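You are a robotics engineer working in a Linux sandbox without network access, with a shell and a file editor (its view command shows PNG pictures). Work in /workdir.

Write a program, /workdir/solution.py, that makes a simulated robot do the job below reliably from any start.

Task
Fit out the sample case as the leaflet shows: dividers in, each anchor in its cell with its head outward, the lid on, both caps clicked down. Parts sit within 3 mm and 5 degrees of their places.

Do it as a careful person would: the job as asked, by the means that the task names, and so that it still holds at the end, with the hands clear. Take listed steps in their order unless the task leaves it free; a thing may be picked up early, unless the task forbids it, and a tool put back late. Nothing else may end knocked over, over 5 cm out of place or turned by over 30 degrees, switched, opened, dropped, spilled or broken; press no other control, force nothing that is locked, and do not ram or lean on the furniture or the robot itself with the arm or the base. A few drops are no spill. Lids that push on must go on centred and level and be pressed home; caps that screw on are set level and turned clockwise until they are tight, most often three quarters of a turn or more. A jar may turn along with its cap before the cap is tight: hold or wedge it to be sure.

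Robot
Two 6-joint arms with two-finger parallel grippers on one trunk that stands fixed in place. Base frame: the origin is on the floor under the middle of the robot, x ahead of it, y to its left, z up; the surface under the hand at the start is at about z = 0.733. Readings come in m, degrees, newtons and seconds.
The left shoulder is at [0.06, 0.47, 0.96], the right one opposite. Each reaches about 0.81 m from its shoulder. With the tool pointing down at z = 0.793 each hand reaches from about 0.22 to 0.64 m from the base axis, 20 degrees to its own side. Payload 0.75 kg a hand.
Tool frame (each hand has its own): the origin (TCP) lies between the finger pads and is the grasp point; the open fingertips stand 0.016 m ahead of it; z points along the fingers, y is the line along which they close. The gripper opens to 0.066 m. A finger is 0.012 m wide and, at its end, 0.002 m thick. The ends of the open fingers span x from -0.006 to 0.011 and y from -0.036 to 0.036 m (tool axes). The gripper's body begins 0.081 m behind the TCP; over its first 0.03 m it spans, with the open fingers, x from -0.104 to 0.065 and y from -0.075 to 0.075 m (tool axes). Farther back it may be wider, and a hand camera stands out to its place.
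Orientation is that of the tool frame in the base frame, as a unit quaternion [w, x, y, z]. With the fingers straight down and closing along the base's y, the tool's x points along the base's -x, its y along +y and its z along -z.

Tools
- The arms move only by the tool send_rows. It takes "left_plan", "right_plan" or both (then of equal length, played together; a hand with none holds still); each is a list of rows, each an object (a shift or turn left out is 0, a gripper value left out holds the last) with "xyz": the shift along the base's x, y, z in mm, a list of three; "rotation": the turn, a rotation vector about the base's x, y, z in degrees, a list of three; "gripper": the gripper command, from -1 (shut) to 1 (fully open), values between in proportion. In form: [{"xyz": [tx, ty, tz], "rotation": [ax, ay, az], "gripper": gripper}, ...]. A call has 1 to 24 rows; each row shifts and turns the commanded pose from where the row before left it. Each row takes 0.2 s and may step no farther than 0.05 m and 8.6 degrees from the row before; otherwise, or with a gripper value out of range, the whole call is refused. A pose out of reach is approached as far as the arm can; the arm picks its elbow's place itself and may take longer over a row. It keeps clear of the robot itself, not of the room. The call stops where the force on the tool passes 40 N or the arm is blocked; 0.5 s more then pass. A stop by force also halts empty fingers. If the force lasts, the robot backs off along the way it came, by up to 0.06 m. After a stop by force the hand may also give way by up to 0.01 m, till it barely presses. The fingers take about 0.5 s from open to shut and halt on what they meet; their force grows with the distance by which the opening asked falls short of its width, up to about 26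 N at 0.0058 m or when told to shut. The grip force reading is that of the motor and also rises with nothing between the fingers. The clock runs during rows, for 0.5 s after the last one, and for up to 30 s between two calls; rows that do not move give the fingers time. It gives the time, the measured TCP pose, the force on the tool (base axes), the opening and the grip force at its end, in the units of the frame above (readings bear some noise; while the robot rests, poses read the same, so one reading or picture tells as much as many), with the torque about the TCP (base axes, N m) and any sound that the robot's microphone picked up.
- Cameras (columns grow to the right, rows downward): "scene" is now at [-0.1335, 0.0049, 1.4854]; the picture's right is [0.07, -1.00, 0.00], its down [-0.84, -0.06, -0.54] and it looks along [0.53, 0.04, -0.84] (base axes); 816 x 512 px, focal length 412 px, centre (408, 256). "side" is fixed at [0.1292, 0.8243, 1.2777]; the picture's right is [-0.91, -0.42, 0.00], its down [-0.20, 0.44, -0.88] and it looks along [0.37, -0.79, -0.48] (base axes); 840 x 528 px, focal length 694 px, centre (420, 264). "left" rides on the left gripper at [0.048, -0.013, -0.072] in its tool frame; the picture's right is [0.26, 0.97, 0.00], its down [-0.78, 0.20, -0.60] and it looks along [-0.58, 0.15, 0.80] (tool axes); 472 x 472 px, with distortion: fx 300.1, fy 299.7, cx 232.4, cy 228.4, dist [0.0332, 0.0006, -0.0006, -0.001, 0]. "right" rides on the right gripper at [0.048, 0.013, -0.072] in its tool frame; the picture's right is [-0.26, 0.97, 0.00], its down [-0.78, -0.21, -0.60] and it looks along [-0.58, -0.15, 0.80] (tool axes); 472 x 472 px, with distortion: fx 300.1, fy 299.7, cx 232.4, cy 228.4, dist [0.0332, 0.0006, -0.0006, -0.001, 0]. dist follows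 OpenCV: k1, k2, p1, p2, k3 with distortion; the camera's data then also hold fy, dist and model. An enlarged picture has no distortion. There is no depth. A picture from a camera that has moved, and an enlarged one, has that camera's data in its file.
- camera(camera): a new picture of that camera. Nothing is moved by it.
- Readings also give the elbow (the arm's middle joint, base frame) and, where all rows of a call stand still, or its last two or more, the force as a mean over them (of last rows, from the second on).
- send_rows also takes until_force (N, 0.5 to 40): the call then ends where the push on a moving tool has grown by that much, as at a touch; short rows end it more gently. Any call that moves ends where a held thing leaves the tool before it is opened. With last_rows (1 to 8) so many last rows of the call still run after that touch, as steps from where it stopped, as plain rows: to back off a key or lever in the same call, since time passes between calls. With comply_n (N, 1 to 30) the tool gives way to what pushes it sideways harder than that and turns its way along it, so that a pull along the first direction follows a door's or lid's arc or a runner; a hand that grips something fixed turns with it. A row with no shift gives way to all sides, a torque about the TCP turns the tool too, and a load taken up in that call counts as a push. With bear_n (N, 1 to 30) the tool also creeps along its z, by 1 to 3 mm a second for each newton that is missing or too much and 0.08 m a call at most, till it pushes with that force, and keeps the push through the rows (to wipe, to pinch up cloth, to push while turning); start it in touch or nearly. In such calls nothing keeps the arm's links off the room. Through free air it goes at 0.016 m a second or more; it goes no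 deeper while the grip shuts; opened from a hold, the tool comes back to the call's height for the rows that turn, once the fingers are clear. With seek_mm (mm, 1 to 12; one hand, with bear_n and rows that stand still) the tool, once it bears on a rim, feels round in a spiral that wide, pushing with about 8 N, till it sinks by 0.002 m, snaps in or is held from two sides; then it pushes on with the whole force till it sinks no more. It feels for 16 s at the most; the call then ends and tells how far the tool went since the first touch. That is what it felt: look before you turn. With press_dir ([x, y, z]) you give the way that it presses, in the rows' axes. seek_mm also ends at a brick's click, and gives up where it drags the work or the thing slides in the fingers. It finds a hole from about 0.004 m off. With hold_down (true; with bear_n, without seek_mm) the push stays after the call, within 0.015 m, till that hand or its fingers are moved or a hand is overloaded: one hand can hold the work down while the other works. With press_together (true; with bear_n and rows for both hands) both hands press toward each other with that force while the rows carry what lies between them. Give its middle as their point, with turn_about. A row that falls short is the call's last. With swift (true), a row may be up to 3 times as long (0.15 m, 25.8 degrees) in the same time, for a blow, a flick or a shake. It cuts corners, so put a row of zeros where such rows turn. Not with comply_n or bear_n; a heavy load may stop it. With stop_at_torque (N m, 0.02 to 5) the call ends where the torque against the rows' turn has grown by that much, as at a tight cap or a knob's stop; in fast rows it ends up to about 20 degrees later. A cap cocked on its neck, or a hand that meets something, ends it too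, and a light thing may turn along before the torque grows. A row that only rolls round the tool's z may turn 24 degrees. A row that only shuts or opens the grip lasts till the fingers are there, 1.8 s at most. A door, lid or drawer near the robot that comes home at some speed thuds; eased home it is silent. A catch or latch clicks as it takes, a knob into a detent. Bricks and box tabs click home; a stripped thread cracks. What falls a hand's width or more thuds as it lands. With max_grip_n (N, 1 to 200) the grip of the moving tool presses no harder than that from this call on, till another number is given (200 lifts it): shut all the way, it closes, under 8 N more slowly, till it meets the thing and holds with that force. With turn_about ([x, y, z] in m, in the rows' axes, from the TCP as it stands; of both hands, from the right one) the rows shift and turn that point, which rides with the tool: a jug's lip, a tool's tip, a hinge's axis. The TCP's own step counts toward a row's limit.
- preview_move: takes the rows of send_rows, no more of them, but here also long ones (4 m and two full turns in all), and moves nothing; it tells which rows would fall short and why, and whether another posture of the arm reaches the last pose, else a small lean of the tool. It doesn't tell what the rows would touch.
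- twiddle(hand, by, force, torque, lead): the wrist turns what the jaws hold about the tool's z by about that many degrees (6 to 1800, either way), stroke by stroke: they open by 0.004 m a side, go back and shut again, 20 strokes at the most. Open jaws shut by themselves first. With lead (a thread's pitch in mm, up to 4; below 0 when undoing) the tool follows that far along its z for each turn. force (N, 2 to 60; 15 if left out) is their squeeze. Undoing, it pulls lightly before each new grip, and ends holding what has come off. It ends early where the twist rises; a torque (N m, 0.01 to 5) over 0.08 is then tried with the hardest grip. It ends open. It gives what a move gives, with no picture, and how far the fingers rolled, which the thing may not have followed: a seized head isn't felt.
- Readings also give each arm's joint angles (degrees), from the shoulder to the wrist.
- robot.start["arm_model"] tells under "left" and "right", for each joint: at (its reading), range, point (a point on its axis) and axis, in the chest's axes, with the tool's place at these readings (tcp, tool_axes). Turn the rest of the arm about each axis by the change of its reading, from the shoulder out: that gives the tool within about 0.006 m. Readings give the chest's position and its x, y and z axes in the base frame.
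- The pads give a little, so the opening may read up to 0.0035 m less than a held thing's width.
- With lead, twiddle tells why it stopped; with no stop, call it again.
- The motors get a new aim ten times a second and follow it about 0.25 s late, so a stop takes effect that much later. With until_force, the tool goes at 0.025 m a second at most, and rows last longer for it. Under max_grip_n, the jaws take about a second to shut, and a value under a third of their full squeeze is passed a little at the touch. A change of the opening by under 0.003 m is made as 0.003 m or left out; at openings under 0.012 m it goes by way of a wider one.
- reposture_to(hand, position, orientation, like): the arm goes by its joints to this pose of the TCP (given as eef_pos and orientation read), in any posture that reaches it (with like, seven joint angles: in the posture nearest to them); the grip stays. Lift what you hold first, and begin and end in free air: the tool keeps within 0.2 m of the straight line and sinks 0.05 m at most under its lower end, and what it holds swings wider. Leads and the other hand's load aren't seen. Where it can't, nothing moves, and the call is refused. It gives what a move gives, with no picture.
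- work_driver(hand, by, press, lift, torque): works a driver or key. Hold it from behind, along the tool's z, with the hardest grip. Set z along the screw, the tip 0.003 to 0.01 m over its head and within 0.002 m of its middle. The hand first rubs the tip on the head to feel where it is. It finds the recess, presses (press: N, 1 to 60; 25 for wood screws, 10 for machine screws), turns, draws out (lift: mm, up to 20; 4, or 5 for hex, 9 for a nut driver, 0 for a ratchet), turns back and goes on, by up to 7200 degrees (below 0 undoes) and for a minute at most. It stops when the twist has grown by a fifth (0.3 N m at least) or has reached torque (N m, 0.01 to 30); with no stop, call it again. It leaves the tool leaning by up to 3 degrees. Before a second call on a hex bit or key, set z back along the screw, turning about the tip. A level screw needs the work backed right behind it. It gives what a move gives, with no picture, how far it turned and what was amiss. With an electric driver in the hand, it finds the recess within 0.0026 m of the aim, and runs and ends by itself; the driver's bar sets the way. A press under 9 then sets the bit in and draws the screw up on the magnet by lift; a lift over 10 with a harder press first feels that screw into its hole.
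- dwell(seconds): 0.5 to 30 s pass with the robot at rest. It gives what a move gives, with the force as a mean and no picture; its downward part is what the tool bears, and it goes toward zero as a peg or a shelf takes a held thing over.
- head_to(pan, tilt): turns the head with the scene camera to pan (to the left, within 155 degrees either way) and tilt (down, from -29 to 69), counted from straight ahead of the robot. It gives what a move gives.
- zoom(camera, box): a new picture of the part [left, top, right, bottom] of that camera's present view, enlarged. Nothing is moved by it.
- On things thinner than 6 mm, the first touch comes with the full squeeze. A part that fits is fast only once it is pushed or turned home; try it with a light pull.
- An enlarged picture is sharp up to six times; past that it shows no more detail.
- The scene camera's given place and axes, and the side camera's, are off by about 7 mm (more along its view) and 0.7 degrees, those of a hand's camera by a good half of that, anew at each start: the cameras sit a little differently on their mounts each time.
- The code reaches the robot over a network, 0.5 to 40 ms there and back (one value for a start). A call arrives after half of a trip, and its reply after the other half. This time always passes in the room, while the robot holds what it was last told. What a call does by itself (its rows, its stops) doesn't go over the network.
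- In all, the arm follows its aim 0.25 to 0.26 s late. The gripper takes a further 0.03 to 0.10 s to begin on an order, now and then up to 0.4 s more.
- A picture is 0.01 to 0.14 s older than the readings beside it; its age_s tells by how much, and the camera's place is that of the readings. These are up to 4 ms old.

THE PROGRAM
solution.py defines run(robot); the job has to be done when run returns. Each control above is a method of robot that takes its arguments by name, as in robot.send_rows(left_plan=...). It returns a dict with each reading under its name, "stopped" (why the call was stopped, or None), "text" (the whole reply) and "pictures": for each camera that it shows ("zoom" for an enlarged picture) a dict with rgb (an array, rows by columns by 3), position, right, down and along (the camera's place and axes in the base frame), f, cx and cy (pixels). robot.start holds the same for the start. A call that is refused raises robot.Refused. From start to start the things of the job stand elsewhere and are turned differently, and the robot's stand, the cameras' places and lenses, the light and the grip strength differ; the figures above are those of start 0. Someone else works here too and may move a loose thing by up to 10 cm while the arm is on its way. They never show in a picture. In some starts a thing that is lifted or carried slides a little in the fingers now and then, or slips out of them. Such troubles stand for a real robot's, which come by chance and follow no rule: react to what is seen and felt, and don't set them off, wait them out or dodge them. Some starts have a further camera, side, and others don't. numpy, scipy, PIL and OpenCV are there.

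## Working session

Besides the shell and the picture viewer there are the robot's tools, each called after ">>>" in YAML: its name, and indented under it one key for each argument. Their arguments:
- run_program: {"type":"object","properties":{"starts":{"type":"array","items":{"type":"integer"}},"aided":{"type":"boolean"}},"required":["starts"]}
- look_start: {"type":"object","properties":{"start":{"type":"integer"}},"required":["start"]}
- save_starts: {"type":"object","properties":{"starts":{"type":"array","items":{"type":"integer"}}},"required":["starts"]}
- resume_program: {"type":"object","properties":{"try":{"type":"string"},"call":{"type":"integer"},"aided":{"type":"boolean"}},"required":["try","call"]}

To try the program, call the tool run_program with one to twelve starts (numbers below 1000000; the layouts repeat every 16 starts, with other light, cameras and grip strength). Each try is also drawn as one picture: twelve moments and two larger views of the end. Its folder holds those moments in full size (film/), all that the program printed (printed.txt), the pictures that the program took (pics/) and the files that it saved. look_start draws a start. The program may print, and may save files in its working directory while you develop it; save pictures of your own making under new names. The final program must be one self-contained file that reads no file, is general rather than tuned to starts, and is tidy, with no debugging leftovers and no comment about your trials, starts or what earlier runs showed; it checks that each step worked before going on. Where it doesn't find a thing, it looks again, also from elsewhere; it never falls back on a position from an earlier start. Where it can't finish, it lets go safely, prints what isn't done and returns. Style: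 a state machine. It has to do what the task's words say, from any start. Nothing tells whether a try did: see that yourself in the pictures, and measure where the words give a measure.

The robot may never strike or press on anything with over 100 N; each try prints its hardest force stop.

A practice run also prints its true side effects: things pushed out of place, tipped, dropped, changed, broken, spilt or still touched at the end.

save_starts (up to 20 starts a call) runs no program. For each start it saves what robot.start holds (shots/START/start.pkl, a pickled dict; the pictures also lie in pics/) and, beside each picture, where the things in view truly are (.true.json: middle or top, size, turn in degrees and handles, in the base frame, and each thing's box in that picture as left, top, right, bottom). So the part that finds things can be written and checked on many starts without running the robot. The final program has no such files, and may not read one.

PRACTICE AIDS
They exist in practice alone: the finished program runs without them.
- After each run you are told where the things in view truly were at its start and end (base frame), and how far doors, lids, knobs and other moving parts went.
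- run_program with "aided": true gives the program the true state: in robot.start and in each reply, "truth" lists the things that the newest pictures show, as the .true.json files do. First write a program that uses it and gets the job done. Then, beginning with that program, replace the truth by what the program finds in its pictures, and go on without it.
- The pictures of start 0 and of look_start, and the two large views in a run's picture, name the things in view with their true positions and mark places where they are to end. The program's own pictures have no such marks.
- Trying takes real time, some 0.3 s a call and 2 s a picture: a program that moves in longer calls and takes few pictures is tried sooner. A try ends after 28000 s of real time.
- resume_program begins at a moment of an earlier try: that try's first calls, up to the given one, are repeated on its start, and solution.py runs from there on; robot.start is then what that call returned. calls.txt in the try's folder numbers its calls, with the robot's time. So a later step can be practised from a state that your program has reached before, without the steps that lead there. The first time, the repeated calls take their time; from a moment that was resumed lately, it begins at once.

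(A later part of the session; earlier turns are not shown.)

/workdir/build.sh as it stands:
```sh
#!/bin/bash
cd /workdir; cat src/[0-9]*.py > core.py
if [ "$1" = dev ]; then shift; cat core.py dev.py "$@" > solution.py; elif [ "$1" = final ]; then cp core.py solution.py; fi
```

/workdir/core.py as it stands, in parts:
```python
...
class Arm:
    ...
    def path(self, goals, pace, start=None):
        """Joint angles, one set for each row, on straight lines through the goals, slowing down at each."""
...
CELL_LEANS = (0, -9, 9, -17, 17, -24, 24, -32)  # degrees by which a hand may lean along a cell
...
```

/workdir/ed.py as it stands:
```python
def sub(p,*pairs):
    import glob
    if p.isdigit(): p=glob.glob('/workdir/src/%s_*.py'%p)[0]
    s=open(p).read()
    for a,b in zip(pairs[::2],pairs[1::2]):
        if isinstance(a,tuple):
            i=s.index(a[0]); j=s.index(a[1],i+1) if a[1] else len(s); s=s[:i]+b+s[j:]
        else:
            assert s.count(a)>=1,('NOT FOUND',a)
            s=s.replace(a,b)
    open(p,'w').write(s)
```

```bash
cd /workdir && cat src/88_work.py src/80_bench.py
```

```text
# ------------------------------------------------------------------------------------------- handling

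FINGERTIPS = np.array([[5.4, -10, FINGERTIP], [5.4, 10, FINGERTIP]])
DROP_HEIGHT = 11.0  # the least height of an anchor over its seat at which upright fingers have room to open
ROLLING_RATIO = 1.7  # the way of a fingertip on an anchor's sleeve for each mm that the anchor rolls


class Worker:
    """Carries out plans, and looks before and after each step."""

    def __init__(self, bench, planner):
        self.bench, self.planner, self.arms = bench, planner, bench.arms

    def park(self, arm):
        if norm(difference(arm.park_pose(), arm.hand.pose)[:3]) > 70:
            arm.go(*self.planner.route(arm, arm.park_pose()), gap=None if arm.held else FULL_GAP, pace=32)

    def travel(self, arm, goal, gap=None):
        """Takes a hand through free air to a pose, with the other arm out of the way."""
        for other in self.arms:
            if other is not arm:
                self.park(other)
        goal = arm.within_reach(goal)
        up, *across = self.planner.route(arm, goal)
        arm.go(up)
        arm.go(*across, goal, gap=gap)

    def inspect(self):
        arm, pose = self.planner.viewpoint()
        self.travel(arm, pose, FULL_GAP)
        self.bench.inspect(closely=True)

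    def line_up(self, arm, part, goal, points, tolerance):
        """Looks and moves by turns until points of the hand's frame are where goal() wants them."""
        for attempt in range(7):
            self.bench.look(arm, part)
            if arm.is_at(goal(), points(), np.array(tolerance) * (1 + attempt / 8)):
                return
            if arm.chain.strain(goal()) > 1.5:
                raise Setback(f"the {arm.side} arm can't take the pose for the {part.name}")
            arm.settle(goal(), points(), np.array(tolerance) * 0.8)
        raise Setback(f"the {arm.side} hand does not come to rest at the {part.name}")

    def close_in(self, plan, height, tolerance):
        """Lines an empty hand up at a height over its grasp."""
        self.line_up(plan.arm, plan.part, lambda: raised(plan.part.world() @ plan.grasp.pose, height),
                     lambda: FINGERTIPS, tolerance)

    def approach(self, plan):
        self.travel(plan.arm, raised(plan.part.world() @ plan.grasp.pose, 32), plan.grasp.gap)
        self.close_in(plan, 24, (2.5, 12))

    def grip(self, plan):
        arm, part = plan.arm, plan.part
        self.approach(plan)
        arm.settle(part.world() @ plan.grasp.pose, FINGERTIPS, (1.0, 0.8))
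        self.close_in(plan, 0, (1.3, 1.0))
        arm.set_gap(0)
        if not arm.feels(plan.grasp.width):
            raise Setback(f"the {arm.side} hand has not got hold of the {part.name}")

    def carry(self, plan, height):
        """Takes a part, unless the hand has it already, and brings it to a height over its target."""
        if not plan.arm.held:
            self.grip(plan)
            plan.arm.hold(plan)
            plan.arm.rise(25)
        plan.arm.plan = plan
        self.travel(plan.arm, self.aim(plan, height))

    def aim(self, plan, height):
        """The pose of the hand in which the part that it holds is at a height over its target."""
        target = self.bench.case.world() @ plan.target if plan.final else plan.target
        return raised(plan.part.hand_for(target, inverse(plan.part.world()) @ plan.arm.hand.pose, plan.final), height)

    def hover(self, plan, height, tolerance):
        arm, part = plan.arm, plan.part
        self.line_up(arm, part, lambda: self.aim(plan, height),
                     lambda: apply(inverse(arm.hand.pose) @ part.world(), part.ends()), tolerance)

    def miss(self, plan):
        """How far the ends of a held part are from their places in its seat."""
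        ends = plan.part.ends()
        return apply(plan.part.world(), ends) - apply(self.bench.case.world() @ plan.target, ends)

    def sink(self, plan, *heights):
        """Lowers the held part gently, and looks how far its higher end is then over its seat."""
        plan.arm.go(*[self.aim(plan, height) for height in heights], pace=2.5, free=False)
        self.bench.look(plan.arm, plan.part)
        return self.miss(plan)[:, 2].max()

    def thread(self, plan):
        """Lowers the held part into its grooves or onto its pins. Where it catches, it is lifted and tried again."""
        arm, entry = plan.arm, plan.part.entry
        for _ in range(8):
            self.hover(plan, entry + 4, (1.3, 2.5))
            if self.sink(plan, entry + 2, entry - 5) < entry - 0.9 and self.sink(plan, entry - 11) < entry - 4:
                if self.sink(plan, -1) > 1.5:
                    arm.press(5)
                    self.bench.look(arm, plan.part)
                if self.miss(plan)[:, 2].max() < 6:
                    return
            arm.go(raised(arm.hand.pose, 7), pace=4, free=False)
        raise Setback(f"the {plan.part.name} does not go in")

    def let_go(self, plan, gap):
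        """Opens the hand, takes the part to lie at its target, and rises."""
        arm, part = plan.arm, plan.part
        arm.set_gap(gap)
        arm.plan, part.pose, part.parent = None, plan.target, self.bench.case if plan.final else None
        arm.rise(30)

    def set_aside(self, plan):
        self.carry(plan, 16)
        self.hover(plan, 12, (6, 10))
        plan.arm.go(self.aim(plan, -1), pace=5, free=False)
        self.let_go(plan, plan.grasp.gap)
        self.bench.look(plan.arm, plan.part)

    def seat(self, plan):
        arm, part = plan.arm, plan.part
        self.carry(plan, part.entry + 12)
        if isinstance(part, Anchor):
            self.hover(plan, part.entry + 6, (2, 12))
            self.hover(plan, DROP_HEIGHT * (1 + abs(plan.grasp.pose[2, 0])), (0.9, 1.2))
        else:
            self.thread(plan)
        self.let_go(plan, arm.gap + part.slack)
        self.bench.look(arm, part)

    def roll_to_centre(self, plan):
        """Rolls an anchor to the middle of its cell under the shut fingertips."""
        arm, anchor = plan.arm, plan.part
        self.approach(plan)
        self.close_in(plan, 6, (1.0, 1.5))
        across = self.bench.case.world()[:3, 1]
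        aim = shift(*across * anchor.off_centre()[1] * (ROLLING_RATIO - 1) / 2) @ anchor.world() @ plan.grasp.pose
        arm.go(raised(aim, 3), pace=3, free=False)
        for depth in (2.5, 3, 4, 5, 6):
            start, aim = aim, shift(*-across * np.clip(anchor.off_centre()[1] * 1.4, -4, 4)) @ aim
            if abs((inverse(self.bench.case.world() @ plan.target) @ aim @ PINCH)[1, 3]) > 6:
                break
            arm.go(raised(start, -depth), raised(aim, -depth), pace=1.2, free=False)
            self.bench.look(arm, anchor)
            if abs(anchor.off_centre()[1]) < 0.8:
                break
        arm.go(raised(arm.hand.pose, 4), pace=0.3, free=False)
        arm.rise(21)
        self.bench.look(arm, anchor)

    def click_down(self, plan):
        """Presses on a cap with the shut fingertips, harder each time, until it clicks."""
        arm, cap, clicks = plan.arm, plan.part, plan.arm.link.clicks
        self.approach(plan)
        self.close_in(plan, 6, (1.2, 2))
        arm.go(raised(cap.world() @ plan.grasp.pose, -2), pace=2.5, free=False)
        for force in (14, 22, 29):
            if arm.link.clicks == clicks:
                arm.press(force)
        arm.rise(30)
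        self.bench.look(arm, cap)

    def slide_case(self, plan):
        arm, case = plan.arm, plan.part
        self.grip(plan)
        hold, lag = inverse(case.world()) @ arm.hand.pose, np.zeros(6)
        for pose in plan.target[1:] + plan.target[-1:]:
            aim, before = moved(pose, lag), arm.hand.pose
            arm.go(aim @ hold, pace=6, free=False)
            case.pose = flat(arm.hand.pose @ inverse(before) @ case.pose)
            self.bench.follow(case, self.bench.close_up(case.corners(35)))
            lag = difference(aim, case.pose)
            if np.abs(lag / spread(25, 25, 1, 1, 1, 8)).max() > 1:
                break
        arm.go(arm.hand.pose, free=False)
        arm.set_gap(plan.grasp.gap)
        arm.rise(45)
        self.bench.look(arm, case)

    def withdraw(self, arm):
        """Frees a hand after a setback and lifts it. It keeps what it holds, unless that is in its seat already."""
        plan = arm.plan
        if plan and not arm.feels(plan.grasp.width):
            plan.part.place(plan.part.world())
            plan.part.found, arm.plan = False, None
        elif plan and plan.final and np.all(np.abs(self.miss(plan)) < [4, 4, 6]):
            self.let_go(plan, arm.gap + plan.part.slack)
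        if not arm.held and arm.pinches():
            arm.set_gap(min(arm.gap + 5, FULL_GAP))
        if arm.hand.pose[2, 3] < 90:
            arm.rise(35)
            arm.drive.gain = FIRST_GAIN

    def put_down(self, arm):
        """Lays what a hand still holds on a free spot of the table."""
        part = arm.held
        plan = next(self.planner.plans(part, self.planner.free_places(part, []), False), None)
        if plan:
            self.carry(plan, 16)
            arm.go(self.aim(plan, -1), pace=5, free=False)
            self.let_go(plan, plan.grasp.gap)


# ---------------------------------------------------------------------------------------------- bench

TILES = [box((x, x + 390), (y, y + 440), (0, 40)) for x in (150, 500) for y in (-640, -220, 200)]
HAND_PLAY = spread(2, 2, 2, 0.6, 0.6, 0.6)
SLIPS = [spread(x=x, ry=angle) for x in (0, -11, 11) for angle in (0, -7, 7, -15, 15, -25, 25)][1:]
SEEN = 0.5  # the share of its outline by which a thing counts as seen


class Bench:
    """Knows where the things on the table are, and keeps that up to date by looking."""

    def __init__(self, link, arms):
        self.link, self.arms = link, arms
        self.leaflet, self.case = Leaflet("leaflet", leaflet_shape()), Case("case", case_shape())
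        self.rack, self.lid = Rack("rack", rack_shape()), Lid("lid", lid_shape())
        self.dividers = [Divider(self.rack, slot) for slot in range(5)]
        self.anchors = [Anchor(metal, head) for metal in CELL_X for head in CELL_Y]
        self.caps = [Cap(f"{which} cap", cap_shape()) for which in ("first", "second")]
        self.kit = [*self.dividers, *self.anchors, self.lid, *self.caps]
        self.parts = [self.leaflet, self.case, self.rack, *self.kit]
        self.table, self.levelled, self.label_seen = None, False, False
        self.link.act("head_to", pan=0, tilt=52)
        picture = self.link.picture("scene")
        self.camera = Camera("scene", picture, raised(given_pose(picture), -USUAL_TABLE_HEIGHT))
        self.platform = Body("platform", platform_shape(), inverse(given_pose(picture)), self.camera)
        View(self.camera, picture)

    def found(self):
        return [part for part in self.parts if part.known()]

    def scenery(self):
        return [part for part in self.found() if all(part is not arm.held for arm in self.arms)]

    def group(self, part):
        """A part and what lies in it."""
        return [other for other in self.parts if other is part or other.found and other.parent is part]

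    def free_seats(self, part):
        return [seat for seat in part.seats
                if not any(type(other) is type(part) and other.sits_in(seat) for other in self.kit if other is not part)]

    def bodies(self):
        return self.found() + [self.platform] + [body for arm in self.arms for body in arm.bodies]

    def close_up(self, points):
        return View(self.camera, self.link.picture("scene", self.camera.box_around(points)))

    def case_views(self, arms):
        """Close-ups of the case by the head's camera and by those of parked arms."""
        views = [self.close_up(self.case.corners(35))]
        self.follow(self.case, views[0])
        for arm in arms:
            arm.update()
            view = arm.view(apply(self.case.world(), box((-135, 135), (-100, 100), (0, 70))))
            if self.locate_hand(arm, view, 600) or self.locate_hand(arm, view, 600, lost=True):
                views.append(view)
        return views

    # Finding things

    def survey(self):
        """Looks over the whole table with the head's camera."""
        overview = Overview([self.close_up(tile) for tile in TILES], self.table)
        self.confirm([part for part in self.scenery() if part.parent is None], overview.views)
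        if not self.case.found:
            self.find(self.case, overview)
        if self.case.found and all(arm.calibrated for arm in self.arms):
            self.inspect()
        self.find_missing(overview)

    def confirm(self, parts, views):
        """Forgets the things that should be in sight and are not."""
        fits = [Fit(views, self.group(part), self.bodies(), {part: part.play * 4}, 4) for part in parts]
        for part, fit in zip(parts, fits):
            if len(fit.misfits()) > 20 and fit.share() < SEEN:
                fit.undo()
                part.found = False

    def inspect(self, closely=False):
        """Looks into the case from three sides: at its label, at what should be there, and for what has gone missing.

        Only when a hand looks in closely are things forgotten that don't show.
        """
        views = self.case_views(self.arms)
        hands = {view.camera.parent: HAND_PLAY for view in views[1:]}
        Fit(views, self.scenery(), self.bodies(), {self.case: self.case.play, **hands}, 3)
        if not any(anchor.seated() for anchor in self.anchors):
            self.read_label(views)
        for part in self.kit:
            if part.found and part.parent is self.case:
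                fit = self.refit_in_case(part, views)
                part.found = not closely or len(fit.misfits()) < 20 or fit.share() > SEEN
        for part in self.kit:
            if not part.found:
                self.find_in_case(part, views)

    def read_label(self, views):
        """Turns the case's frame, if need be, so that the label is on its -y wall."""
        votes = 0
        for side, view in itertools.product((-1, 1), views):
            spots = apply(self.case.world(), box(range(-50, 51, 4), [side * CASE_Y], (12, 15, 22, 25)))
            local = apply(inverse(view.camera.world()), spots)
            pixels = view.pixels(local)
            seen = view.contains(pixels, 2) & (np.abs(view.cast(pixels, self.bodies())[0] - local[:, 2]) < 1)
            facing = side * unit((inverse(self.case.world()) @ view.camera.world())[:3, 3] - [0, side * CASE_Y, 0])[1]
            if seen.sum() > 30 and facing > 0.2:
                red = view.tints(view.sample(pixels[None, seen]))[0, :, :2].sum(axis=1) > 0.5
                votes += side * facing * np.clip(red.mean() / 0.25 - 1, -1, 2)
        self.label_seen = self.label_seen or abs(votes) > 0.1
        if votes > 0.1:
            for part in self.parts:
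                if part.parent is self.case:
                    part.pose = HALF_TURN @ part.pose
            self.case.pose = self.case.pose @ HALF_TURN

    def find_in_case(self, part, views):
        results = [(0.6, part.pose, part.parent, False)]
        for seat in self.free_seats(part):
            part.pose, part.parent, part.found = seat, self.case, True
            fit = self.refit_in_case(part, views)
            results.append((fit.share() * (fit.matches() > 25), part.pose, self.case, True))
        _, part.pose, part.parent, part.found = max(results, key=first)

    def refit_in_case(self, part, views):
        """Fits a part that is in the case. It is taken to rest at its seat's height unless it shows to be stuck higher."""
        last = part.pose
        if not part.seated():
            part.pose = min(part.seats, key=lambda seat: norm(part.miss(seat)))
        fit = self.refit(part, part, views, part.play * 6, [], part.strays)
        resting, part.pose = part.pose, last
        perched = self.refit(part, part, views, spread(3, 3, 4, 3, 3, 2), [], part.perches if fit.share() < 0.6 else [])
        if not part.seated() and perched.share() > max(SEEN, fit.share() + 0.1):
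            return perched
        part.pose = resting
        return fit

    def find_missing(self, overview):
        for part in (self.case, self.rack, self.lid, self.leaflet):
            if not part.found:
                self.find(part, overview)
        if not self.levelled:
            self.level(overview)
        racked = [divider for divider in self.dividers if divider.parent is self.rack and self.rack.found]
        for divider in racked:
            divider.found = True
        self.confirm(racked, overview.views)
        for metal in CELL_X:
            self.find_anchors([a for a in self.anchors if a.metal == metal and not a.found], overview)
        for cap in self.caps:
            if not cap.found:
                self.find(cap, overview)

    def level(self, overview):
        """Corrects the head camera's height and tilt so that the big things lie flat on the table."""
        free = {part: spread(20, 20, rz=2) if part.parent is None else spread(2, 0.3) for part in self.found()}
        for reach in (6, 3):
            Fit(overview.views, [part for part in self.found() if part is not self.leaflet], self.bodies(),
                {**free, self.camera: spread(3, 3, 15, 1, 1, 1)}, reach)
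        overview.layers.clear()
        self.table = overview.table = overview.find_table()
        self.levelled = True

    def try_poses(self, part, poses, views):
        """Fits a part that is not found yet from some poses. Gives the best share of its outline seen, and that pose."""
        targets, free = self.group(part), {part: spread(8, 8, rz=6)}
        if not self.levelled:
            free[self.camera] = spread(0, 0, 15)
        reaches, results = (25, 12, 4) if part.shape.high[1] > 50 else (12, 4), []
        for pose in poses:
            part.place(pose)
            fits = [Fit(views, targets, self.bodies() + targets, free, reach) for reach in reaches]
            pose, sight, eye = part.pose, part.middle() - self.camera.pose[:3, 3], self.camera.pose[2, 3]
            fits[0].undo()
            parallax = sight[:2] / sight[2] * (eye - self.camera.pose[2, 3])
            results.append((fits[-1].share(), shift(*parallax) @ pose))
        return max(results, key=first)

    def find(self, part, overview):
        """Seeks a part by its own colours, and then as anything that covers as much of the table."""
        plan = [apply(inverse(part.world()), member.corners()) * [1, 1, 0] for member in self.group(part)]
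        spots = (spot for pattern in (part.pattern, [(ANY_COLOUR, plan)])
                 for spot, _ in overview.search(pattern, part.height, self.bodies(), 3, part.turns))
        best = SEEN, part.pose, part.parent, False
        for spot in spots:
            share, pose = self.try_poses(part, [spot @ lie for lie in part.lies], overview.views)
            if part is self.rack:
                share, pose = self.try_poses(part, [pose @ shift(y=k * RACK_PITCH) for k in (-1, 0, 1)], overview.views)
            best = max(best, (share, pose, None, True), key=first)
            if share > 0.7:
                break
        _, part.pose, part.parent, part.found = best
        self.label_seen &= part is not self.case or any(anchor.seated() for anchor in self.anchors)

    def find_anchors(self, anchors, overview):
        """Finds anchors of one metal, and tells them apart by their outlines."""
        if not anchors:
            return
        spots = overview.search(anchors[0].pattern, Anchor.height, self.bodies(), len(anchors) + 1, Anchor.turns)
        results = []
        for spot, _ in spots:
            views = overview.views
            if views[0].camera is self.camera:
                views = [self.close_up(apply(spot, patch(60, 20)))]
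            results.append([self.try_poses(anchor, [spot @ lie for lie in anchor.lies], views) for anchor in anchors])
        shares = np.array([[share for share, _ in row] for row in results]).reshape(-1, len(anchors))
        for row, column in zip(*linear_sum_assignment(-np.maximum(shares, 0.6))):
            anchors[column].pose, anchors[column].found = results[row][column][1], shares[row, column] > 0.6

    # Looking from a hand

    def locate_hand(self, arm, view, depth=200, lost=False):
        """Fits a hand's pose to what its camera sees at about that depth. Tells whether it fitted."""
        doubt, predicted = arm.calibration.doubt(arm.drive.joints()) + lost * np.diag(3 * HAND_PLAY) ** 2, arm.hand.pose
        deviations = np.repeat([np.sqrt(np.trace(doubt[k:k + 3, k:k + 3]) / 3) for k in (0, 3)], 3)
        reach = min(25.0, 2.5 * (deviations[0] + depth * deviations[3]))
        guesses = np.random.default_rng(0).multivariate_normal(np.zeros(6), 2 * doubt, 24 if deviations[0] > 4 else 0)
        results = []
        for guess in [np.zeros(6), *guesses]:
            arm.hand.pose = moved(predicted, guess)
            for distance in (reach, 8) if reach > 8 else (reach,):
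                fit = Fit([view], self.scenery(), self.bodies(), {arm.hand: deviations}, distance)
            results.append((fit.share(), arm.hand.pose))
            if fit.share() > 0.7:
                break
        share, pose = max(results, key=first)
        arm.hand.pose = pose if share > 0.4 else predicted
        return share > 0.4

    def refit(self, part, frame, views, play, guesses, far_guesses=()):
        """Fits a part by moving a frame, from where that is and from guesses around it. Gives the best fit."""
        start, results = frame.pose, []
        for guess, enough in [(g, 0.93) for g in (spread(), *guesses)] + [(g, 0.7) for g in far_guesses]:
            if results and max(results, key=first)[0] > enough:
                break
            frame.pose = start
            frame.nudge(guess)
            for reach in (5, 3):
                fit = Fit(views, [part], self.bodies(), {frame: play}, reach)
            results.append((fit.share() - 0.01 * bool(results), frame.pose, fit))
        _, frame.pose, fit = max(results, key=first)
        return fit

    def follow(self, part, view):
        """Refits a thing that may have shifted a little on the table, in a view of the head's camera."""
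        before, results = part.pose, []
        for reach in (3, 12, 25):
            part.pose = before
            Fit([view], [part], self.bodies(), {part: spread(reach, reach, rz=reach / 3)}, reach)
            fit = Fit([view], [part], self.bodies(), {part: spread(1, 1, rz=0.3)}, 3)
            if len(fit.misfits()) < 20 or fit.share() > 0.72:
                return
            results.append((fit.share(), part.pose))
        share, part.pose = max(results, key=first)
        if share < SEEN:
            part.pose = before
            raise Setback(f"the {part.name} is not where it was")

    def look(self, arm, part=None):
        """Measures the hand, the part that it holds or is about to take, and what lies around them."""
        around = arm.hand.pose[:3, 3] if part is None else part.middle()
        at_case = part is not None and norm(around - self.case.middle()) < 170
        views = [arm.view()] + (self.case_views([other for other in self.arms if other is not arm]) if at_case else
                                [self.close_up(apply(shift(*around[:2], 30), patch(130, 200)))])
        free = {other: other.play for other in self.scenery()}
        free.update({view.camera.parent: HAND_PLAY for view in views if view.camera is not self.camera})
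        if not self.locate_hand(arm, views[0]) and part is None:
            raise Setback(f"the {arm.side} camera does not see what it should")
        if part is not None:
            if part is arm.held:
                fit = self.refit(part, arm.grip, views, spread(3, 0.4, 3, 1, 4, 0.5), SLIDES, SLIPS)
                free[arm.grip] = spread(1, 0.3, 1, 0.5, 1, 0.3)
            elif part.parent is self.case:
                fit = self.refit_in_case(part, views)
            else:
                fit = self.refit(part, part, views, part.play * 6, part.strays)
            if fit.share() < 0.4:
                raise Setback(f"the {part.name} is not where it was")
        fit = Fit(views, self.found(), self.bodies(), free, 3)
        for each in self.arms:
            if each.hand in free:
                each.seen_at(fit.covariance(each.hand) if fit.share(camera=each.camera) > 0.4 else None)
        return fit

    def search(self, arm):
        """Looks for missing things with the camera of a hand."""
        view = arm.view()
        self.locate_hand(arm, view)
        overview = Overview([view])
        self.table = overview.table = overview.table | self.table
        self.find_missing(overview)
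```

```bash
cd /workdir && cat src/60_arm.py src/10_head.py tmp/t19.py
```

```text
# ----------------------------------------------------------------------------------------------- arms

PINCH = shift(5.4, 0, FINGERTIP)  # the point between the fingertips, in the tool's frame
MAX_CORRECTION = spread(2.5, 2.5, 2.5, 0.8, 0.8, 0.8)  # how far a hand may be from where its calibration puts it
FIRST_GAIN = 0.9  # the share of a miss that is made up for while the commanded pose is known only roughly


class Setback(Exception):
    """A step has not worked out."""


class Link:
    """The robot's controls, its latest readings, and how many clicks it has heard."""

    def __init__(self, robot):
        self.robot, self.readings, self.clicks = robot, robot.start, 0

    def act(self, control, **arguments):
        try:
            self.readings = getattr(self.robot, control)(**arguments)
        except self.robot.Refused as refusal:
            raise Setback(f"{control} was refused: {refusal}") from refusal
        self.clicks += any(sound in str(self.readings.get("heard")) for sound in ("snap", "click"))
        return self.readings

    def picture(self, camera, part=None):
        """A picture without distortion of a camera's whole view, or of a part of it."""
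        height, width = self.robot.start["pictures"][camera]["rgb"].shape[:2]
        return self.robot.zoom(camera=camera, box=part or [0, 0, width, height])["pictures"]["zoom"]


class Drive:
    """Takes an arm's joints to given angles in spite of their sag and friction."""

    FRICTION = np.array([0.23, 0.71, 0.41, 0.07, 0.06, 0.30]) * DEG
    STIFFNESS = np.array([43, 265, 227, 10, 37, 10]) * 1000  # N mm per radian

    def __init__(self, link, side):
        self.link, self.side, self.chain = link, side, Chain(link.robot.start, side)
        self.command, self.gain = self.command_for(self.joints()), FIRST_GAIN

    def reading(self, name):
        return np.array(self.link.readings[f"{self.side}_{name}"])

    def pose(self):
        return pose_of(self.reading("eef_pos") * 1000,
                       Rotation.from_quat(np.roll(self.reading("orientation"), -1)).as_matrix())

    def joints(self):
        return self.chain.refine(self.pose(), self.reading("joint angles")[JOINTS] * DEG)

    def command_for(self, joints, heading=0.0):
        """The pose to ask for so that the joints, coming along with the given signs, stop at these angles."""
        pose, rates = self.chain.forward(joints)
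        hand = WRIST_BEHIND * np.cross(rates[3:].T, pose[:3, 2])[:, 2] / 300
        wrist = rates[2] / 300 - hand
        sag = [0, 0.833 * wrist[1] - 0.342 * wrist[2] + 0.103 * hand[1] - 0.175,
               0.601 * wrist[2] + 0.442 * hand[2] + 0.06, 0.74 * hand[3], 0, 0]
        return self.chain.forward(joints + np.array(sag) * DEG + heading * self.FRICTION)[0]

    def rows_to(self, command):
        step, self.command = difference(command, self.command), command
        count = int(max(norm(step[:3]) / 48, norm(step[3:]) / (8.4 * DEG))) + 1
        return [{"xyz": (step[:3] / count).tolist(), "rotation": (step[3:] / count / DEG).tolist()}
                for _ in range(count)]

    def rows_along(self, path):
        reached, heading, rows = self.joints(), np.zeros(6), []
        for joints in path:
            moving = np.abs(joints - reached) > 0.03 * DEG
            heading, reached = np.where(moving, np.sign(joints - reached), heading), np.where(moving, joints, reached)
            rows += self.rows_to(self.command_for(joints, heading))
        return rows

    def send(self, rows, **options):
        """Plays the rows. Where they end early, the commanded pose is known only roughly afterwards."""
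        for first in range(0, len(rows), 24):
            reply = self.link.act("send_rows", **{f"{self.side}_plan": rows[first:first + 24]}, **options)
            reason = reply["stopped"] or ("out of reach" if "out of reach" in reply["text"] else None)
            if reason:
                self.command, self.gain = self.pose(), FIRST_GAIN
                raise Setback(f"the {self.side} arm stopped: {reason}")

    def trim(self, wanted):
        """Learns from the miss at the end of a move through free air."""
        miss = difference(self.pose(), self.chain.forward(wanted)[0])
        limit = spread(16, 16, 16, 3, 3, 3) * self.gain ** 2
        self.command = moved(self.command, np.clip(miss * self.gain, -limit, limit))
        self.gain = max(0.25, self.gain * 0.7)


class Arm:
    """An arm with its hand and camera, steered in the table's frame."""

    def __init__(self, link, side):
        self.link, self.side, self.sign = link, side, 1 if side == "left" else -1
        self.drive = Drive(link, side)
        self.calibration, self.correction = Calibration(self.drive.chain), np.zeros(6)
        self.hand, self.forearm = Body("hand", palm_shape()), Body("forearm", forearm_shape())
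        self.fingers = [Body("finger", finger_shape(k, UNKNOWN, 1.0), parent=self.hand) for k in (-1, 1)]
        self.bodies = [self.hand, self.forearm] + self.fingers
        picture = link.picture(side)
        self.camera = Camera(side, picture, inverse(self.drive.pose()) @ given_pose(picture), self.hand)
        self.plan, self.grip, self.calibrated = None, Frame(PINCH, self.hand), False
        self.update()

    @property
    def chain(self):
        return self.calibration.chain

    @property
    def gap(self):
        return float(self.drive.reading("finger_gap")) * 1000

    @property
    def held(self):
        return self.plan.part if self.plan else None

    def feels(self, width):
        """Whether the shut fingers have stopped on something that wide."""
        return max(0.8, width - 4.5) < self.gap < width + 2

    def pinches(self):
        return self.gap > 0.8 and self.drive.reading("finger_force") > 5

    def update(self):
        self.hand.pose = moved(self.chain.forward(self.drive.joints())[0], self.correction)
        for k, finger in zip((-1, 1), self.fingers):
            finger.pose = shift(y=k * self.gap / 2)
        wrist = wrist_of(self.hand.pose)
        back = unit(self.drive.reading("elbow") * 1000 - USUAL_TABLE_HEIGHT * UP - wrist)
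        self.forearm.pose = shift(*wrist) @ turn(z=bearing(back)) @ turn(y=-np.arcsin(back[2]))

    def seen_at(self, covariance):
        """Takes over the hand's pose as just fitted, as far as the joints' readings allow.

        With a covariance, in the hand's axes, the pose is trusted enough to learn from it.
        """
        joints, axes = self.drive.joints(), block_diag(self.hand.pose[:3, :3], self.hand.pose[:3, :3])
        if covariance is not None:
            self.calibration.learn(joints, self.hand.pose, axes @ covariance @ axes.T)
        miss, grip = difference(self.hand.pose, self.chain.forward(joints)[0]), self.grip.world()
        self.correction = miss / max(1, np.abs(miss / MAX_CORRECTION).max())
        self.update()
        self.grip.place(grip, self.hand)

    def view(self, points=None):
        """The whole view of the hand's camera, or a close-up of some points."""
        return View(self.camera, self.link.picture(self.side, None if points is None else self.camera.box_around(points)))

    def within_reach(self, pose):
        """The pose, drawn toward the shoulder if the arm would have to stretch out for it."""
        inward = unit((self.chain.shoulder - wrist_of(pose)) * [1, 1, 0])
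        return shift(*inward * max(0, self.chain.stretch(pose) - 594)) @ pose

    def path(self, goals, pace, start=None):
        """Joint angles, one set for each row, on straight lines through the goals, slowing down at each."""
        path = [self.drive.joints() if start is None else self.chain.solve(start)]
        for goal in (moved(goal, -self.correction) for goal in goals):
            first, last = path[-1], self.chain.solve(goal)
            origin = self.chain.forward(first)[0]
            way = difference(goal, origin)
            count = int(max(norm(way[:3]) / pace, max(norm(way[3:]), abs(last - first)[5]) / (5.5 * DEG))) + 2
            for share in (1 - np.cos(np.pi * np.arange(1, count) / count)) / 2:
                joints = first + (last - first) * share
                pose = pose_of(origin[:3, 3] + way[:3] * share, self.chain.forward(joints)[0][:3, :3])
                path.append(self.chain.solve(pose) if self.chain.stretch(pose) < 595 else joints)
            path.append(last)
        return path[1:]

    def level_stops(self, start, end, depth=2):
        """Waypoints between two poses, with which a leaning hand does not tip its load as it turns."""
        axes = self.chain.forward((self.chain.solve(start) + self.chain.solve(end)) / 2)[0][:3, :3]
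        tip = np.cross(axes @ unit(start[2, :3] + end[2, :3]), UP)
        middle = self.within_reach(pose_of((start + end)[:3, 3] / 2, rotation(unit(tip) * np.arcsin(norm(tip))) @ axes))
        if not depth or norm(tip) < 0.1 or self.chain.strain(middle) > 1.5:
            return []
        return [*self.level_stops(start, middle, depth - 1), middle, *self.level_stops(middle, end, depth - 1)]

    def go(self, *goals, gap=None, pace=28, free=True):
        """Moves the hand through the goals, by about pace mm a row. free tells that it will touch nothing."""
        path = self.path(goals, pace)
        rows = self.drive.rows_along(path) + [{}, {}]
        if gap is not None:
            rows[0]["gripper"] = 2 * gap / FULL_GAP - 1
        self.play(rows)
        if free:
            self.drive.trim(path[-1])

    def is_at(self, goal, points, tolerance):
        """Whether points of the hand's frame are within the tolerance (level, upright) of their places at the goal."""
        miss = apply(self.hand.pose, points) - apply(goal, points)
        return np.linalg.norm(miss[:, :2], axis=1).max() < tolerance[0] and np.abs(miss[:, 2]).max() < tolerance[1]

    def settle(self, goal, points, tolerance):
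        """Goes to a goal nearby, with a few more tries if the readings show a miss."""
        for _ in range(4):
            self.go(goal, pace=6)
            if self.is_at(goal, points, tolerance):
                break

    def press(self, force):
        """Presses straight down with the fingertips, by about force N, and eases off."""
        joints = self.drive.joints()
        pose, rates = self.drive.chain.forward(joints)
        give = rates.T @ np.r_[-UP, np.cross(pose[:3, :3] @ PINCH[:3, 3], -UP)] / Drive.STIFFNESS
        forces = np.linspace(0, force, int(force / 2.5) + 2)
        for stroke, heading in ((forces, np.sign(give)), (forces[::-2], 0.0), ([0], 0.0)):
            self.play([row for step in stroke
                       for row in self.drive.rows_to(self.drive.command_for(joints + give * step, heading))] + [{}])

    def hold(self, plan):
        """From now on the plan's part moves with the hand, by way of the grip, in which it may slide."""
        self.plan, self.grip.pose = plan, PINCH
        plan.part.place(plan.part.world(), self.grip)

    def rise(self, height):
        goal = self.within_reach(raised(self.hand.pose, height))
        self.go(goal, pace=8, free=False)
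        if goal[2, 3] - self.hand.pose[2, 3] > max(12, 0.4 * height):
            raise Setback(f"the {self.side} hand does not come free")

    def set_gap(self, gap):
        self.play([{"gripper": 2 * gap / FULL_GAP - 1}, {}])

    def play(self, rows, **options):
        try:
            self.drive.send(rows, **options)
        finally:
            self.update()

    def park_pose(self):
        """Out of the way, with the camera looking across the table between the open fingers."""
        return shift(290, self.sign * 520, 300) @ downward(self.sign * 108 * DEG)

    def find_camera(self):
        """Measures where the camera sits on the hand, from how it sees the fingers."""
        fingers = [Body("finger", finger_shape(k, BLACK), shift(y=k * self.gap / 2), self.hand) for k in (-1, 1)]
        view, given, results = self.view(), self.camera.pose, []
        for offset in sorted(itertools.product((0, -11, 11, -22, 22), (0, -11, 11, -22, 22), (0, -14, 14)), key=norm):
            self.camera.pose = given @ shift(*offset)
            Fit([view], fingers, fingers, {self.camera: spread(8, 8, 8)}, 12)
            fit = Fit([view], fingers, fingers, {self.camera: spread(5, 5, 5, 0.3, 0.3, 0.3)}, 4)
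            results.append((fit.share(), self.camera.pose))
            if fit.share() > 0.7:
                break
        share, pose = max(results, key=first)
        self.camera.pose = pose if share > 0.4 else given
        return share > 0.4


"""Fits out the anchor sample case: dividers, anchors, lid and caps.

Every part has a small solid model. Its outline is fitted to the camera pictures, which gives the poses of
the parts and of the hands in one table-level frame. The soft arms are steered by those poses.
Lengths are in mm; angles are in radians unless a name or docstring says degrees.
"""
import collections
import contextlib
import copy
import itertools

import cv2
import numpy as np
from scipy.linalg import block_diag
from scipy.optimize import linear_sum_assignment
from scipy.spatial import ConvexHull
from scipy.spatial.transform import Rotation

# ---------------------------------------------------------------------------------------------- poses

DEG = np.pi / 180
UP = np.array([0.0, 0.0, 1.0])


def pose_of(position=(0, 0, 0), axes=None):
    pose = np.eye(4)
    pose[:3, 3] = position
    if axes is not None:
        pose[:3, :3] = axes
    return pose


def shift(x=0.0, y=0.0, z=0.0):
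    return pose_of((x, y, z))


def rotation(vector):
    return cv2.Rodrigues(np.array(vector, float))[0]


def turn(x=0.0, y=0.0, z=0.0):
    return pose_of(axes=rotation((x, y, z)))


def rotvec(axes):
    return Rotation.from_matrix(axes[:3, :3]).as_rotvec()


def inverse(pose):
    return pose_of(-pose[:3, :3].T @ pose[:3, 3], pose[:3, :3].T)


def apply(pose, points):
    return np.asarray(points, float) @ pose[:3, :3].T + pose[:3, 3]


def difference(goal, pose):
    """The shift and the turn, both in the outer axes, that take pose to goal."""
    return np.r_[goal[:3, 3] - pose[:3, 3], rotvec(goal[:3, :3] @ pose[:3, :3].T)]


def moved(pose, step):
    """The counterpart of difference: moved(pose, difference(goal, pose)) is goal."""
    return pose_of(pose[:3, 3] + step[:3], rotation(step[3:]) @ pose[:3, :3])


def raised(pose, height):
    return shift(z=height) @ pose


def bearing(vector):
    return np.arctan2(vector[1], vector[0])


def yaw_of(pose):
    return bearing(pose[:2, 0])


def roll_of(pose):
    return np.arctan2(pose[2, 1], pose[2, 2])


def flat(pose):
    """The pose, let down level onto the table."""
    return shift(*pose[:2, 3]) @ turn(z=yaw_of(pose))


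def wrap(angle):
    return (angle + np.pi) % (2 * np.pi) - np.pi


def norm(vector):
    return float(np.linalg.norm(vector))


def unit(vector):
    return np.asarray(vector, float) / max(norm(vector), 1e-12)


def first(entry):
    return entry[0]


def spread(x=0.0, y=0.0, z=0.0, rx=0.0, ry=0.0, rz=0.0):
    """Standard deviations or tolerances of a pose, given in mm and degrees."""
    return np.array([x, y, z, rx * DEG, ry * DEG, rz * DEG])


class Frame:
    """A pose that is counted from a parent frame, or from the table if it has none."""

    def __init__(self, pose=None, parent=None):
        self.pose = np.eye(4) if pose is None else pose
        self.parent = parent

    def world(self):
        return self.pose if self.parent is None else self.parent.world() @ self.pose

    def place(self, world, parent=None):
        self.parent = parent
        self.pose = world if parent is None else inverse(parent.world()) @ world

    @contextlib.contextmanager
    def imagined_at(self, world):
        pose, parent = self.pose, self.parent
        self.place(world)
        yield
        self.pose, self.parent = pose, parent

    def level_axes(self):
        """Takes a small shift and turn in the frame's own axes to a step, as nudge takes it."""
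        world = self.world()
        axes = (turn(z=-yaw_of(world)) @ world)[:3, :3]
        return block_diag(axes, np.linalg.inv(np.column_stack([[1, 0, 0], axes[1], axes[2]])))

    def nudge(self, step):
        """Shifts the frame ahead, to its left and straight up, and changes its roll, pitch and yaw."""
        world = self.world()
        level = turn(z=yaw_of(world))[:3, :3]
        self.place(moved(world, np.r_[level @ step[:3], level @ [0, *step[4:]]]) @ turn(x=step[3]), self.parent)

    def lineage(self):
        return [self] + ([] if self.parent is None else self.parent.lineage())


import sys,time; sys.path.insert(0,'.')
from core import *; from mock import Mock; from multiprocessing import Pool
np.set_printoptions(precision=0,suppress=True)
def lean(P): return '%d/%d'%(np.arcsin(P[2,0])/DEG,np.arcsin(P[2,1])/DEG)
def T(f,*a):
    try: return f(*a)
    except Setback: return None
def job(n):
    m=Mock(n); link=Link(m); b=m.b; b.arms=[Arm(link,s) for s in ('left','right')]; b.table=m.table; b.platform=m.extra[0]; p=Planner(b); t=time.time(); o=[]
    def aside(part,way,seats=None):
        if seats is None:
            seats=part.seats
            if isinstance(part,Cap): k=1 if part.middle()[1]>=max(c.middle()[1] for c in b.caps) else -1; seats=[max(seats,key=lambda s:k*(way[-1]@s)[1,3])]
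        pl=T(p.aside_plan,part,way)
        if not pl: o.append('NO-ASIDE %s %s'%(part.name,part.middle())); return
        H=part.world()@pl.grasp.pose; o.append('aside[%s %s %s %.1f>%s]'%(part.name[:9],part.middle()[:2],lean(H),pl.arm.chain.strain(H),pl.target[:2,3]) if len(way)==1 else '+'); part.place(pl.target); return True
    for k in range(3):
        way,bl=p.case_way()
        if len(way)==1: break
        o.append('case %s %d -> %s %d str %d'%(way[0][:2,3],yaw_of(way[0])/DEG,way[-1][:2,3],yaw_of(way[-1])/DEG,p.case_stretch(way[-1])))
        for x in bl: aside(x,way)
        pl=T(p.case_plan,way)
        if not pl: o.append('NO CASE PLAN'); break
        o.append('%s %s %s %d;'%(pl.arm.side,pl.grasp.pose[:2,3],lean(pl.grasp.pose),len(pl.target))); b.case.pose=pl.target[-1]
    o.append('%.0fs\n   '%(time.time()-t)); used=[]
    for x in b.dividers+b.anchors+[b.lid]+b.caps:
        seats=[s for s in x.seats if not any(norm(s[:3,3]-u)<1 for u in used)]; pl=p.seat_plan(x)
        for _ in range(3):
          if not pl and isinstance(x,(Anchor,Cap,Lid)) and aside(x,[b.case.pose],seats): pl=p.seat_plan(x)
        if not pl: o.append('FAIL '+x.name); continue
        H=x.world()@pl.grasp.pose; s1,s2=10*pl.arm.chain.strain(H),10*pl.arm.chain.strain(x.hand_for(b.case.pose@pl.target,pl.grasp.pose,True)); o+=['%s:%s(%d,%d)'%(x.name[:9],lean(H),s1,s2)]*int(max(s1,s2)>8 or H[2,2]>-.85); x.pose,x.parent=pl.target,b.case; used.append(pl.target[:3,3])
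    return '%d '%n+' '.join(o)+' %.0fs'%(time.time()-t)
for r in Pool(2).map(job,eval(sys.argv[1])): print(r.replace('.]',']').replace('. ',' '))
```

```bash
cd /workdir && cat > tmp/e1.py <<'EOF'
import sys; sys.path.insert(0,'.')
from ed import sub
sub('70', """            ways = [0], CELL_LEANS, (0, -15, 15, -28, 28) if self.round else [-to_roll] * (abs(to_roll) < 38)
""", """            tilts = (0, -15, 15, -28, 28) if self.round else [-to_roll]
            ways = [0], CELL_LEANS, [tilt for tilt in tilts if abs(tilt) < 38]
""")
EOF
./py tmp/e1.py && ./build.sh && time ./py tmp/t19.py "range(16)" | cut -c1-620
```

```text
0 case [491 -75] -92 -> [353  20] -82 str 571 + + + + + right [84 92] -38/0 11; 18s
    aside[gold hook [450 409] 4/0 0.0>[420 420]] aside[gold hook [420 419] 4/0 0.0>[450 410]] aside[gold hook [450 409] 4/0 0.0>[420 420]] FAIL gold hook anchor gold dome:26/-14(11,8) aside[silver ho [540 451] 4/0 0.0>[540 480]] aside[silver ho [540 481] 4/0 0.0>[540 450]] aside[silver ho [540 451] 4/0 0.0>[540 480]] FAIL silver hook anchor aside[second ca [631  25] -50/0 1.0>[480 220]] 71s
1 case [556  63] -90 -> [353  30] -90 str 572 + + + left [ 12 -92] 12/0 11; 4s
    cross div:0/0(0,8) aside[gold hook [481 272] -6/-24 0.3>[500 250]] aside[gold hook [500 249] 4/0 0.0>[490 280]] aside[gold hook [490 279] 4/0 0.0>[510 300]] FAIL gold hook anchor aside[silver ho [573 316] 6/24 0.0>[540 400]] aside[silver ho [540 401] -4/0 0.0>[540 430]] aside[silver ho [540 431] -4/0 0.0>[540 460]] FAIL silver hook anchor 73s
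2 case [ 574 -131] 11 -> [377  30] 91 str 586 NO-ASIDE gold hook anchor [540 121  11] + + + right [-114   43] 0/0 11; 7s
    NO-ASIDE gold hook anchor [540 121  11] NO-ASIDE gold hook anchor [540 121  11] NO-ASIDE gold hook anchor [540 121  11] FAIL gold hook anchor aside[gold coun [712 140] 5/-44 0.9>[410 270]] gold coun:-34/0(0,3) aside[silver ho [606 124] 10/-24 0.3>[410 270]] aside[silver ho [411 270] 4/0 0.0>[390 290]] aside[silver ho [391 290] 4/0 0.0>[410 310]] FAIL silver hook anchor silver st:17/-27(7,0) 36s
3 case [526 -31] -90 -> [353  40] -90 str 571 + + + left [-47 -92] -12/0 11; 4s
    aside[gold hook [439 231] -4/24 0.2>[300 340]] aside[gold hook [300 341] 7/0 0.0>[280 360]] aside[gold hook [280 361] 7/0 0.1>[300 380]] FAIL gold hook anchor aside[silver ho [526 232] -4/24 0.1>[490 240]] aside[silver ho [490 241] -4/0 0.0>[470 260]] aside[silver ho [470 261] -4/0 0.0>[490 280]] FAIL silver hook anchor 60s
4 case [560 -30] 99 -> [385  30] 89 str 593 + + + + left [77 92] -12/0 11; 10s
    aside[gold hook [409 450] 4/0 0.0>[390 430]] aside[gold hook [389 430] 4/0 0.0>[410 450]] aside[gold hook [409 450] 4/0 0.0>[390 430]] FAIL gold hook anchor aside[gold dome [755 363] 10/39 0.6>[550 490]] gold coun:-34/0(5,4) aside[silver ho [602 201] -4/24 0.0>[520 300]] aside[silver ho [519 300] 4/0 0.0>[530 330]] aside[silver ho [529 330] 4/0 0.0>[520 300]] FAIL silver hook anchor silver st:17/-27(6,0) lid:35/0(5,0) 58s
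5 case [500   8] -89 -> [353  30] -89 str 571 + + + + left [-17 -92] -12/0 11; 5s
    cross div:0/0(0,8) aside[gold hook [482 226] 16/24 0.2>[360 360]] aside[gold hook [361 360] -4/0 0.0>[360 390]] aside[gold hook [361 390] -4/0 0.0>[360 360]] FAIL gold hook anchor aside[silver ho [534 232] 0/24 0.0>[490 240]] aside[silver ho [490 241] -4/0 0.0>[470 260]] aside[silver ho [470 261] -4/0 0.0>[450 240]] FAIL silver hook anchor 56s
6 case [486  87] -74 -> [353  30] -84 str 571 + + left [-21  92] -25/0 11; 4s
    aside[gold eye  [244 415] 4/-14 0.0>[320 560]] aside[gold hook [405 308] 4/-24 0.0>[390 270]] aside[gold hook [391 270] 4/0 0.0>[430 250]] aside[gold hook [430 249] 4/0 0.0>[390 270]] FAIL gold hook anchor aside[silver ho [463 339] 6/24 0.0>[460 370]] aside[silver ho [460 371] 4/0 0.0>[440 390]] aside[silver ho [440 391] 4/0 0.0>[460 410]] FAIL silver hook anchor 63s
7 case [550   0] 84 -> [353  20] 94 str 574 + + + + right [-21  92] -25/0 11; 5s
    aside[gold hook [454 219] 6/24 0.2>[430 230]] aside[gold hook [430 229] 4/0 0.0>[460 230]] aside[gold hook [460 229] 4/0 0.0>[430 230]] FAIL gold hook anchor aside[silver ho [564 214] -4/24 0.0>[510 290]] aside[silver ho [510 291] 4/0 0.0>[510 320]] aside[silver ho [510 321] 4/0 0.0>[530 340]] FAIL silver hook anchor 57s
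8 case [511  41] -102 -> [353  20] -82 str 571 + + right [ 58 -92] 12/0 11; 4s
    aside[gold hook [404 297] 4/-24 0.0>[440 270]] aside[gold hook [440 269] 4/0 0.0>[450 230]] aside[gold hook [450 229] 4/0 0.0>[440 270]] FAIL gold hook anchor aside[silver ho [500 308] 0/24 0.1>[500 340]] aside[silver ho [500 341] 4/0 0.0>[480 360]] aside[silver ho [480 361] 4/0 0.0>[500 380]] FAIL silver hook anchor 74s
9 case [465  15] -87 -> [353  30] -87 str 568 + + + right [-10 -92] 25/0 11; 4s
    aside[gold hook [418 238] 4/-24 0.0>[390 270]] aside[gold hook [390 269] 4/0 0.0>[370 290]] aside[gold hook [370 289] 4/0 0.0>[390 270]] FAIL gold hook anchor aside[silver ho [474 224] 0/24 0.0>[480 250]] aside[silver ho [480 251] 4/0 0.0>[500 270]] aside[silver ho [500 271] 4/0 0.0>[480 290]] FAIL silver hook anchor first cap:-24/0(8,0) 80s
10 case [486   1] -97 -> [353  30] -87 str 569 + + right [ 17 -92] -12/0 11; 11s
    aside[gold hook [480 234] 11/24 0.2>[360 400]] aside[gold hook [361 400] 4/0 0.0>[380 420]] aside[gold hook [381 420] 4/0 0.0>[360 440]] FAIL gold hook anchor aside[silver ho [560 198] 0/-24 0.0>[490 240]] aside[silver ho [490 241] -4/0 0.0>[470 260]] aside[silver ho [470 261] -4/0 0.0>[450 280]] FAIL silver hook anchor aside[first cap [629 -29] -45/0 1.0>[405  -7]] 70s
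11 case [544 -30] -90 -> [377  40] -90 str 586 NO-ASIDE gold hook anchor [544 181  11] + + + right [-40 -92] 25/0 11; 6s
    cross div:0/0(0,8) NO-ASIDE gold hook anchor [544 181  11] NO-ASIDE gold hook anchor [544 181  11] NO-ASIDE gold hook anchor [544 181  11] FAIL gold hook anchor gold dome:3/-27(8,0) aside[silver ho [596 175] -4/24 0.0>[540 390]] aside[silver ho [540 391] -4/0 0.0>[540 420]] aside[silver ho [540 421] 4/0 0.0>[520 440]] FAIL silver hook anchor silver st:-3/-27(8,4) 38s
12 case [455 -34] -92 -> [353  20] -82 str 572 + + + + + right [81 92] -25/0 11; 12s
    aside[gold hook [440 419] 4/0 0.0>[480 430]] aside[gold hook [481 430] 4/0 0.0>[510 440]] aside[gold hook [511 440] 4/0 0.0>[530 460]] FAIL gold hook anchor aside[silver ho [509 194] 0/24 0.0>[450 230]] aside[silver ho [449 230] 4/0 0.0>[420 230]] aside[silver ho [419 230] 4/0 0.0>[390 230]] FAIL silver hook anchor 53s
13 case [597  30] -79 -> [377  40] -89 str 586 + + + left [-30 -92] 25/0 11; 3s
    cross div:0/0(0,8) aside[gold hook [521 273] 22/24 0.3>[380 460]] aside[gold hook [379 460] -4/0 0.0>[360 480]] aside[gold hook [360 479] 4/0 0.0>[380 460]] FAIL gold hook anchor aside[silver ho [571 256] 0/-24 0.0>[510 280]] aside[silver ho [510 281] -4/0 0.0>[490 260]] aside[silver ho [490 261] -4/0 0.0>[470 280]] FAIL silver hook anchor 50s
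14 case [444  20] -93 -> [353  20] -83 str 572 + + right [ 28 -92] 12/0 11; 4s
    aside[gold hook [435 238] 4/-24 0.3>[460 230]] aside[gold hook [460 229] 4/0 0.0>[290 260]] aside[gold hook [290 259] 4/0 0.0>[280 290]] FAIL gold hook anchor aside[silver ho [506 302] 0/24 0.0>[480 300]] aside[silver ho [480 301] 4/0 0.0>[500 320]] aside[silver ho [500 321] 4/0 0.0>[520 340]] FAIL silver hook anchor aside[first cap [615 -18] -44/0 0.9>[ 450 -180]] first cap:-24/0(0,10) 82s
15 case [488  74] 4 -> [361  50] 34 str 588 right [-114  -74] 12/0 11; 1s
    cross div:0/0(0,9) aside[gold hook [452 252] 6/24 0.0>[300 430]] aside[gold hook [300 431] 16/0 0.2>[300 460]] aside[gold hook [300 461] 16/0 0.0>[300 490]] FAIL gold hook anchor gold coun:2/0(0,9) aside[silver ho [499 266] 0/24 0.2>[470 270]] aside[silver ho [470 271] -4/0 0.0>[450 290]] aside[silver ho [450 291] -4/0 0.0>[430 310]] FAIL silver hook anchor silver co:2/0(0,10) 63s
real	8m42.141s
user	16m21.862s
sys	0m1.198s
```

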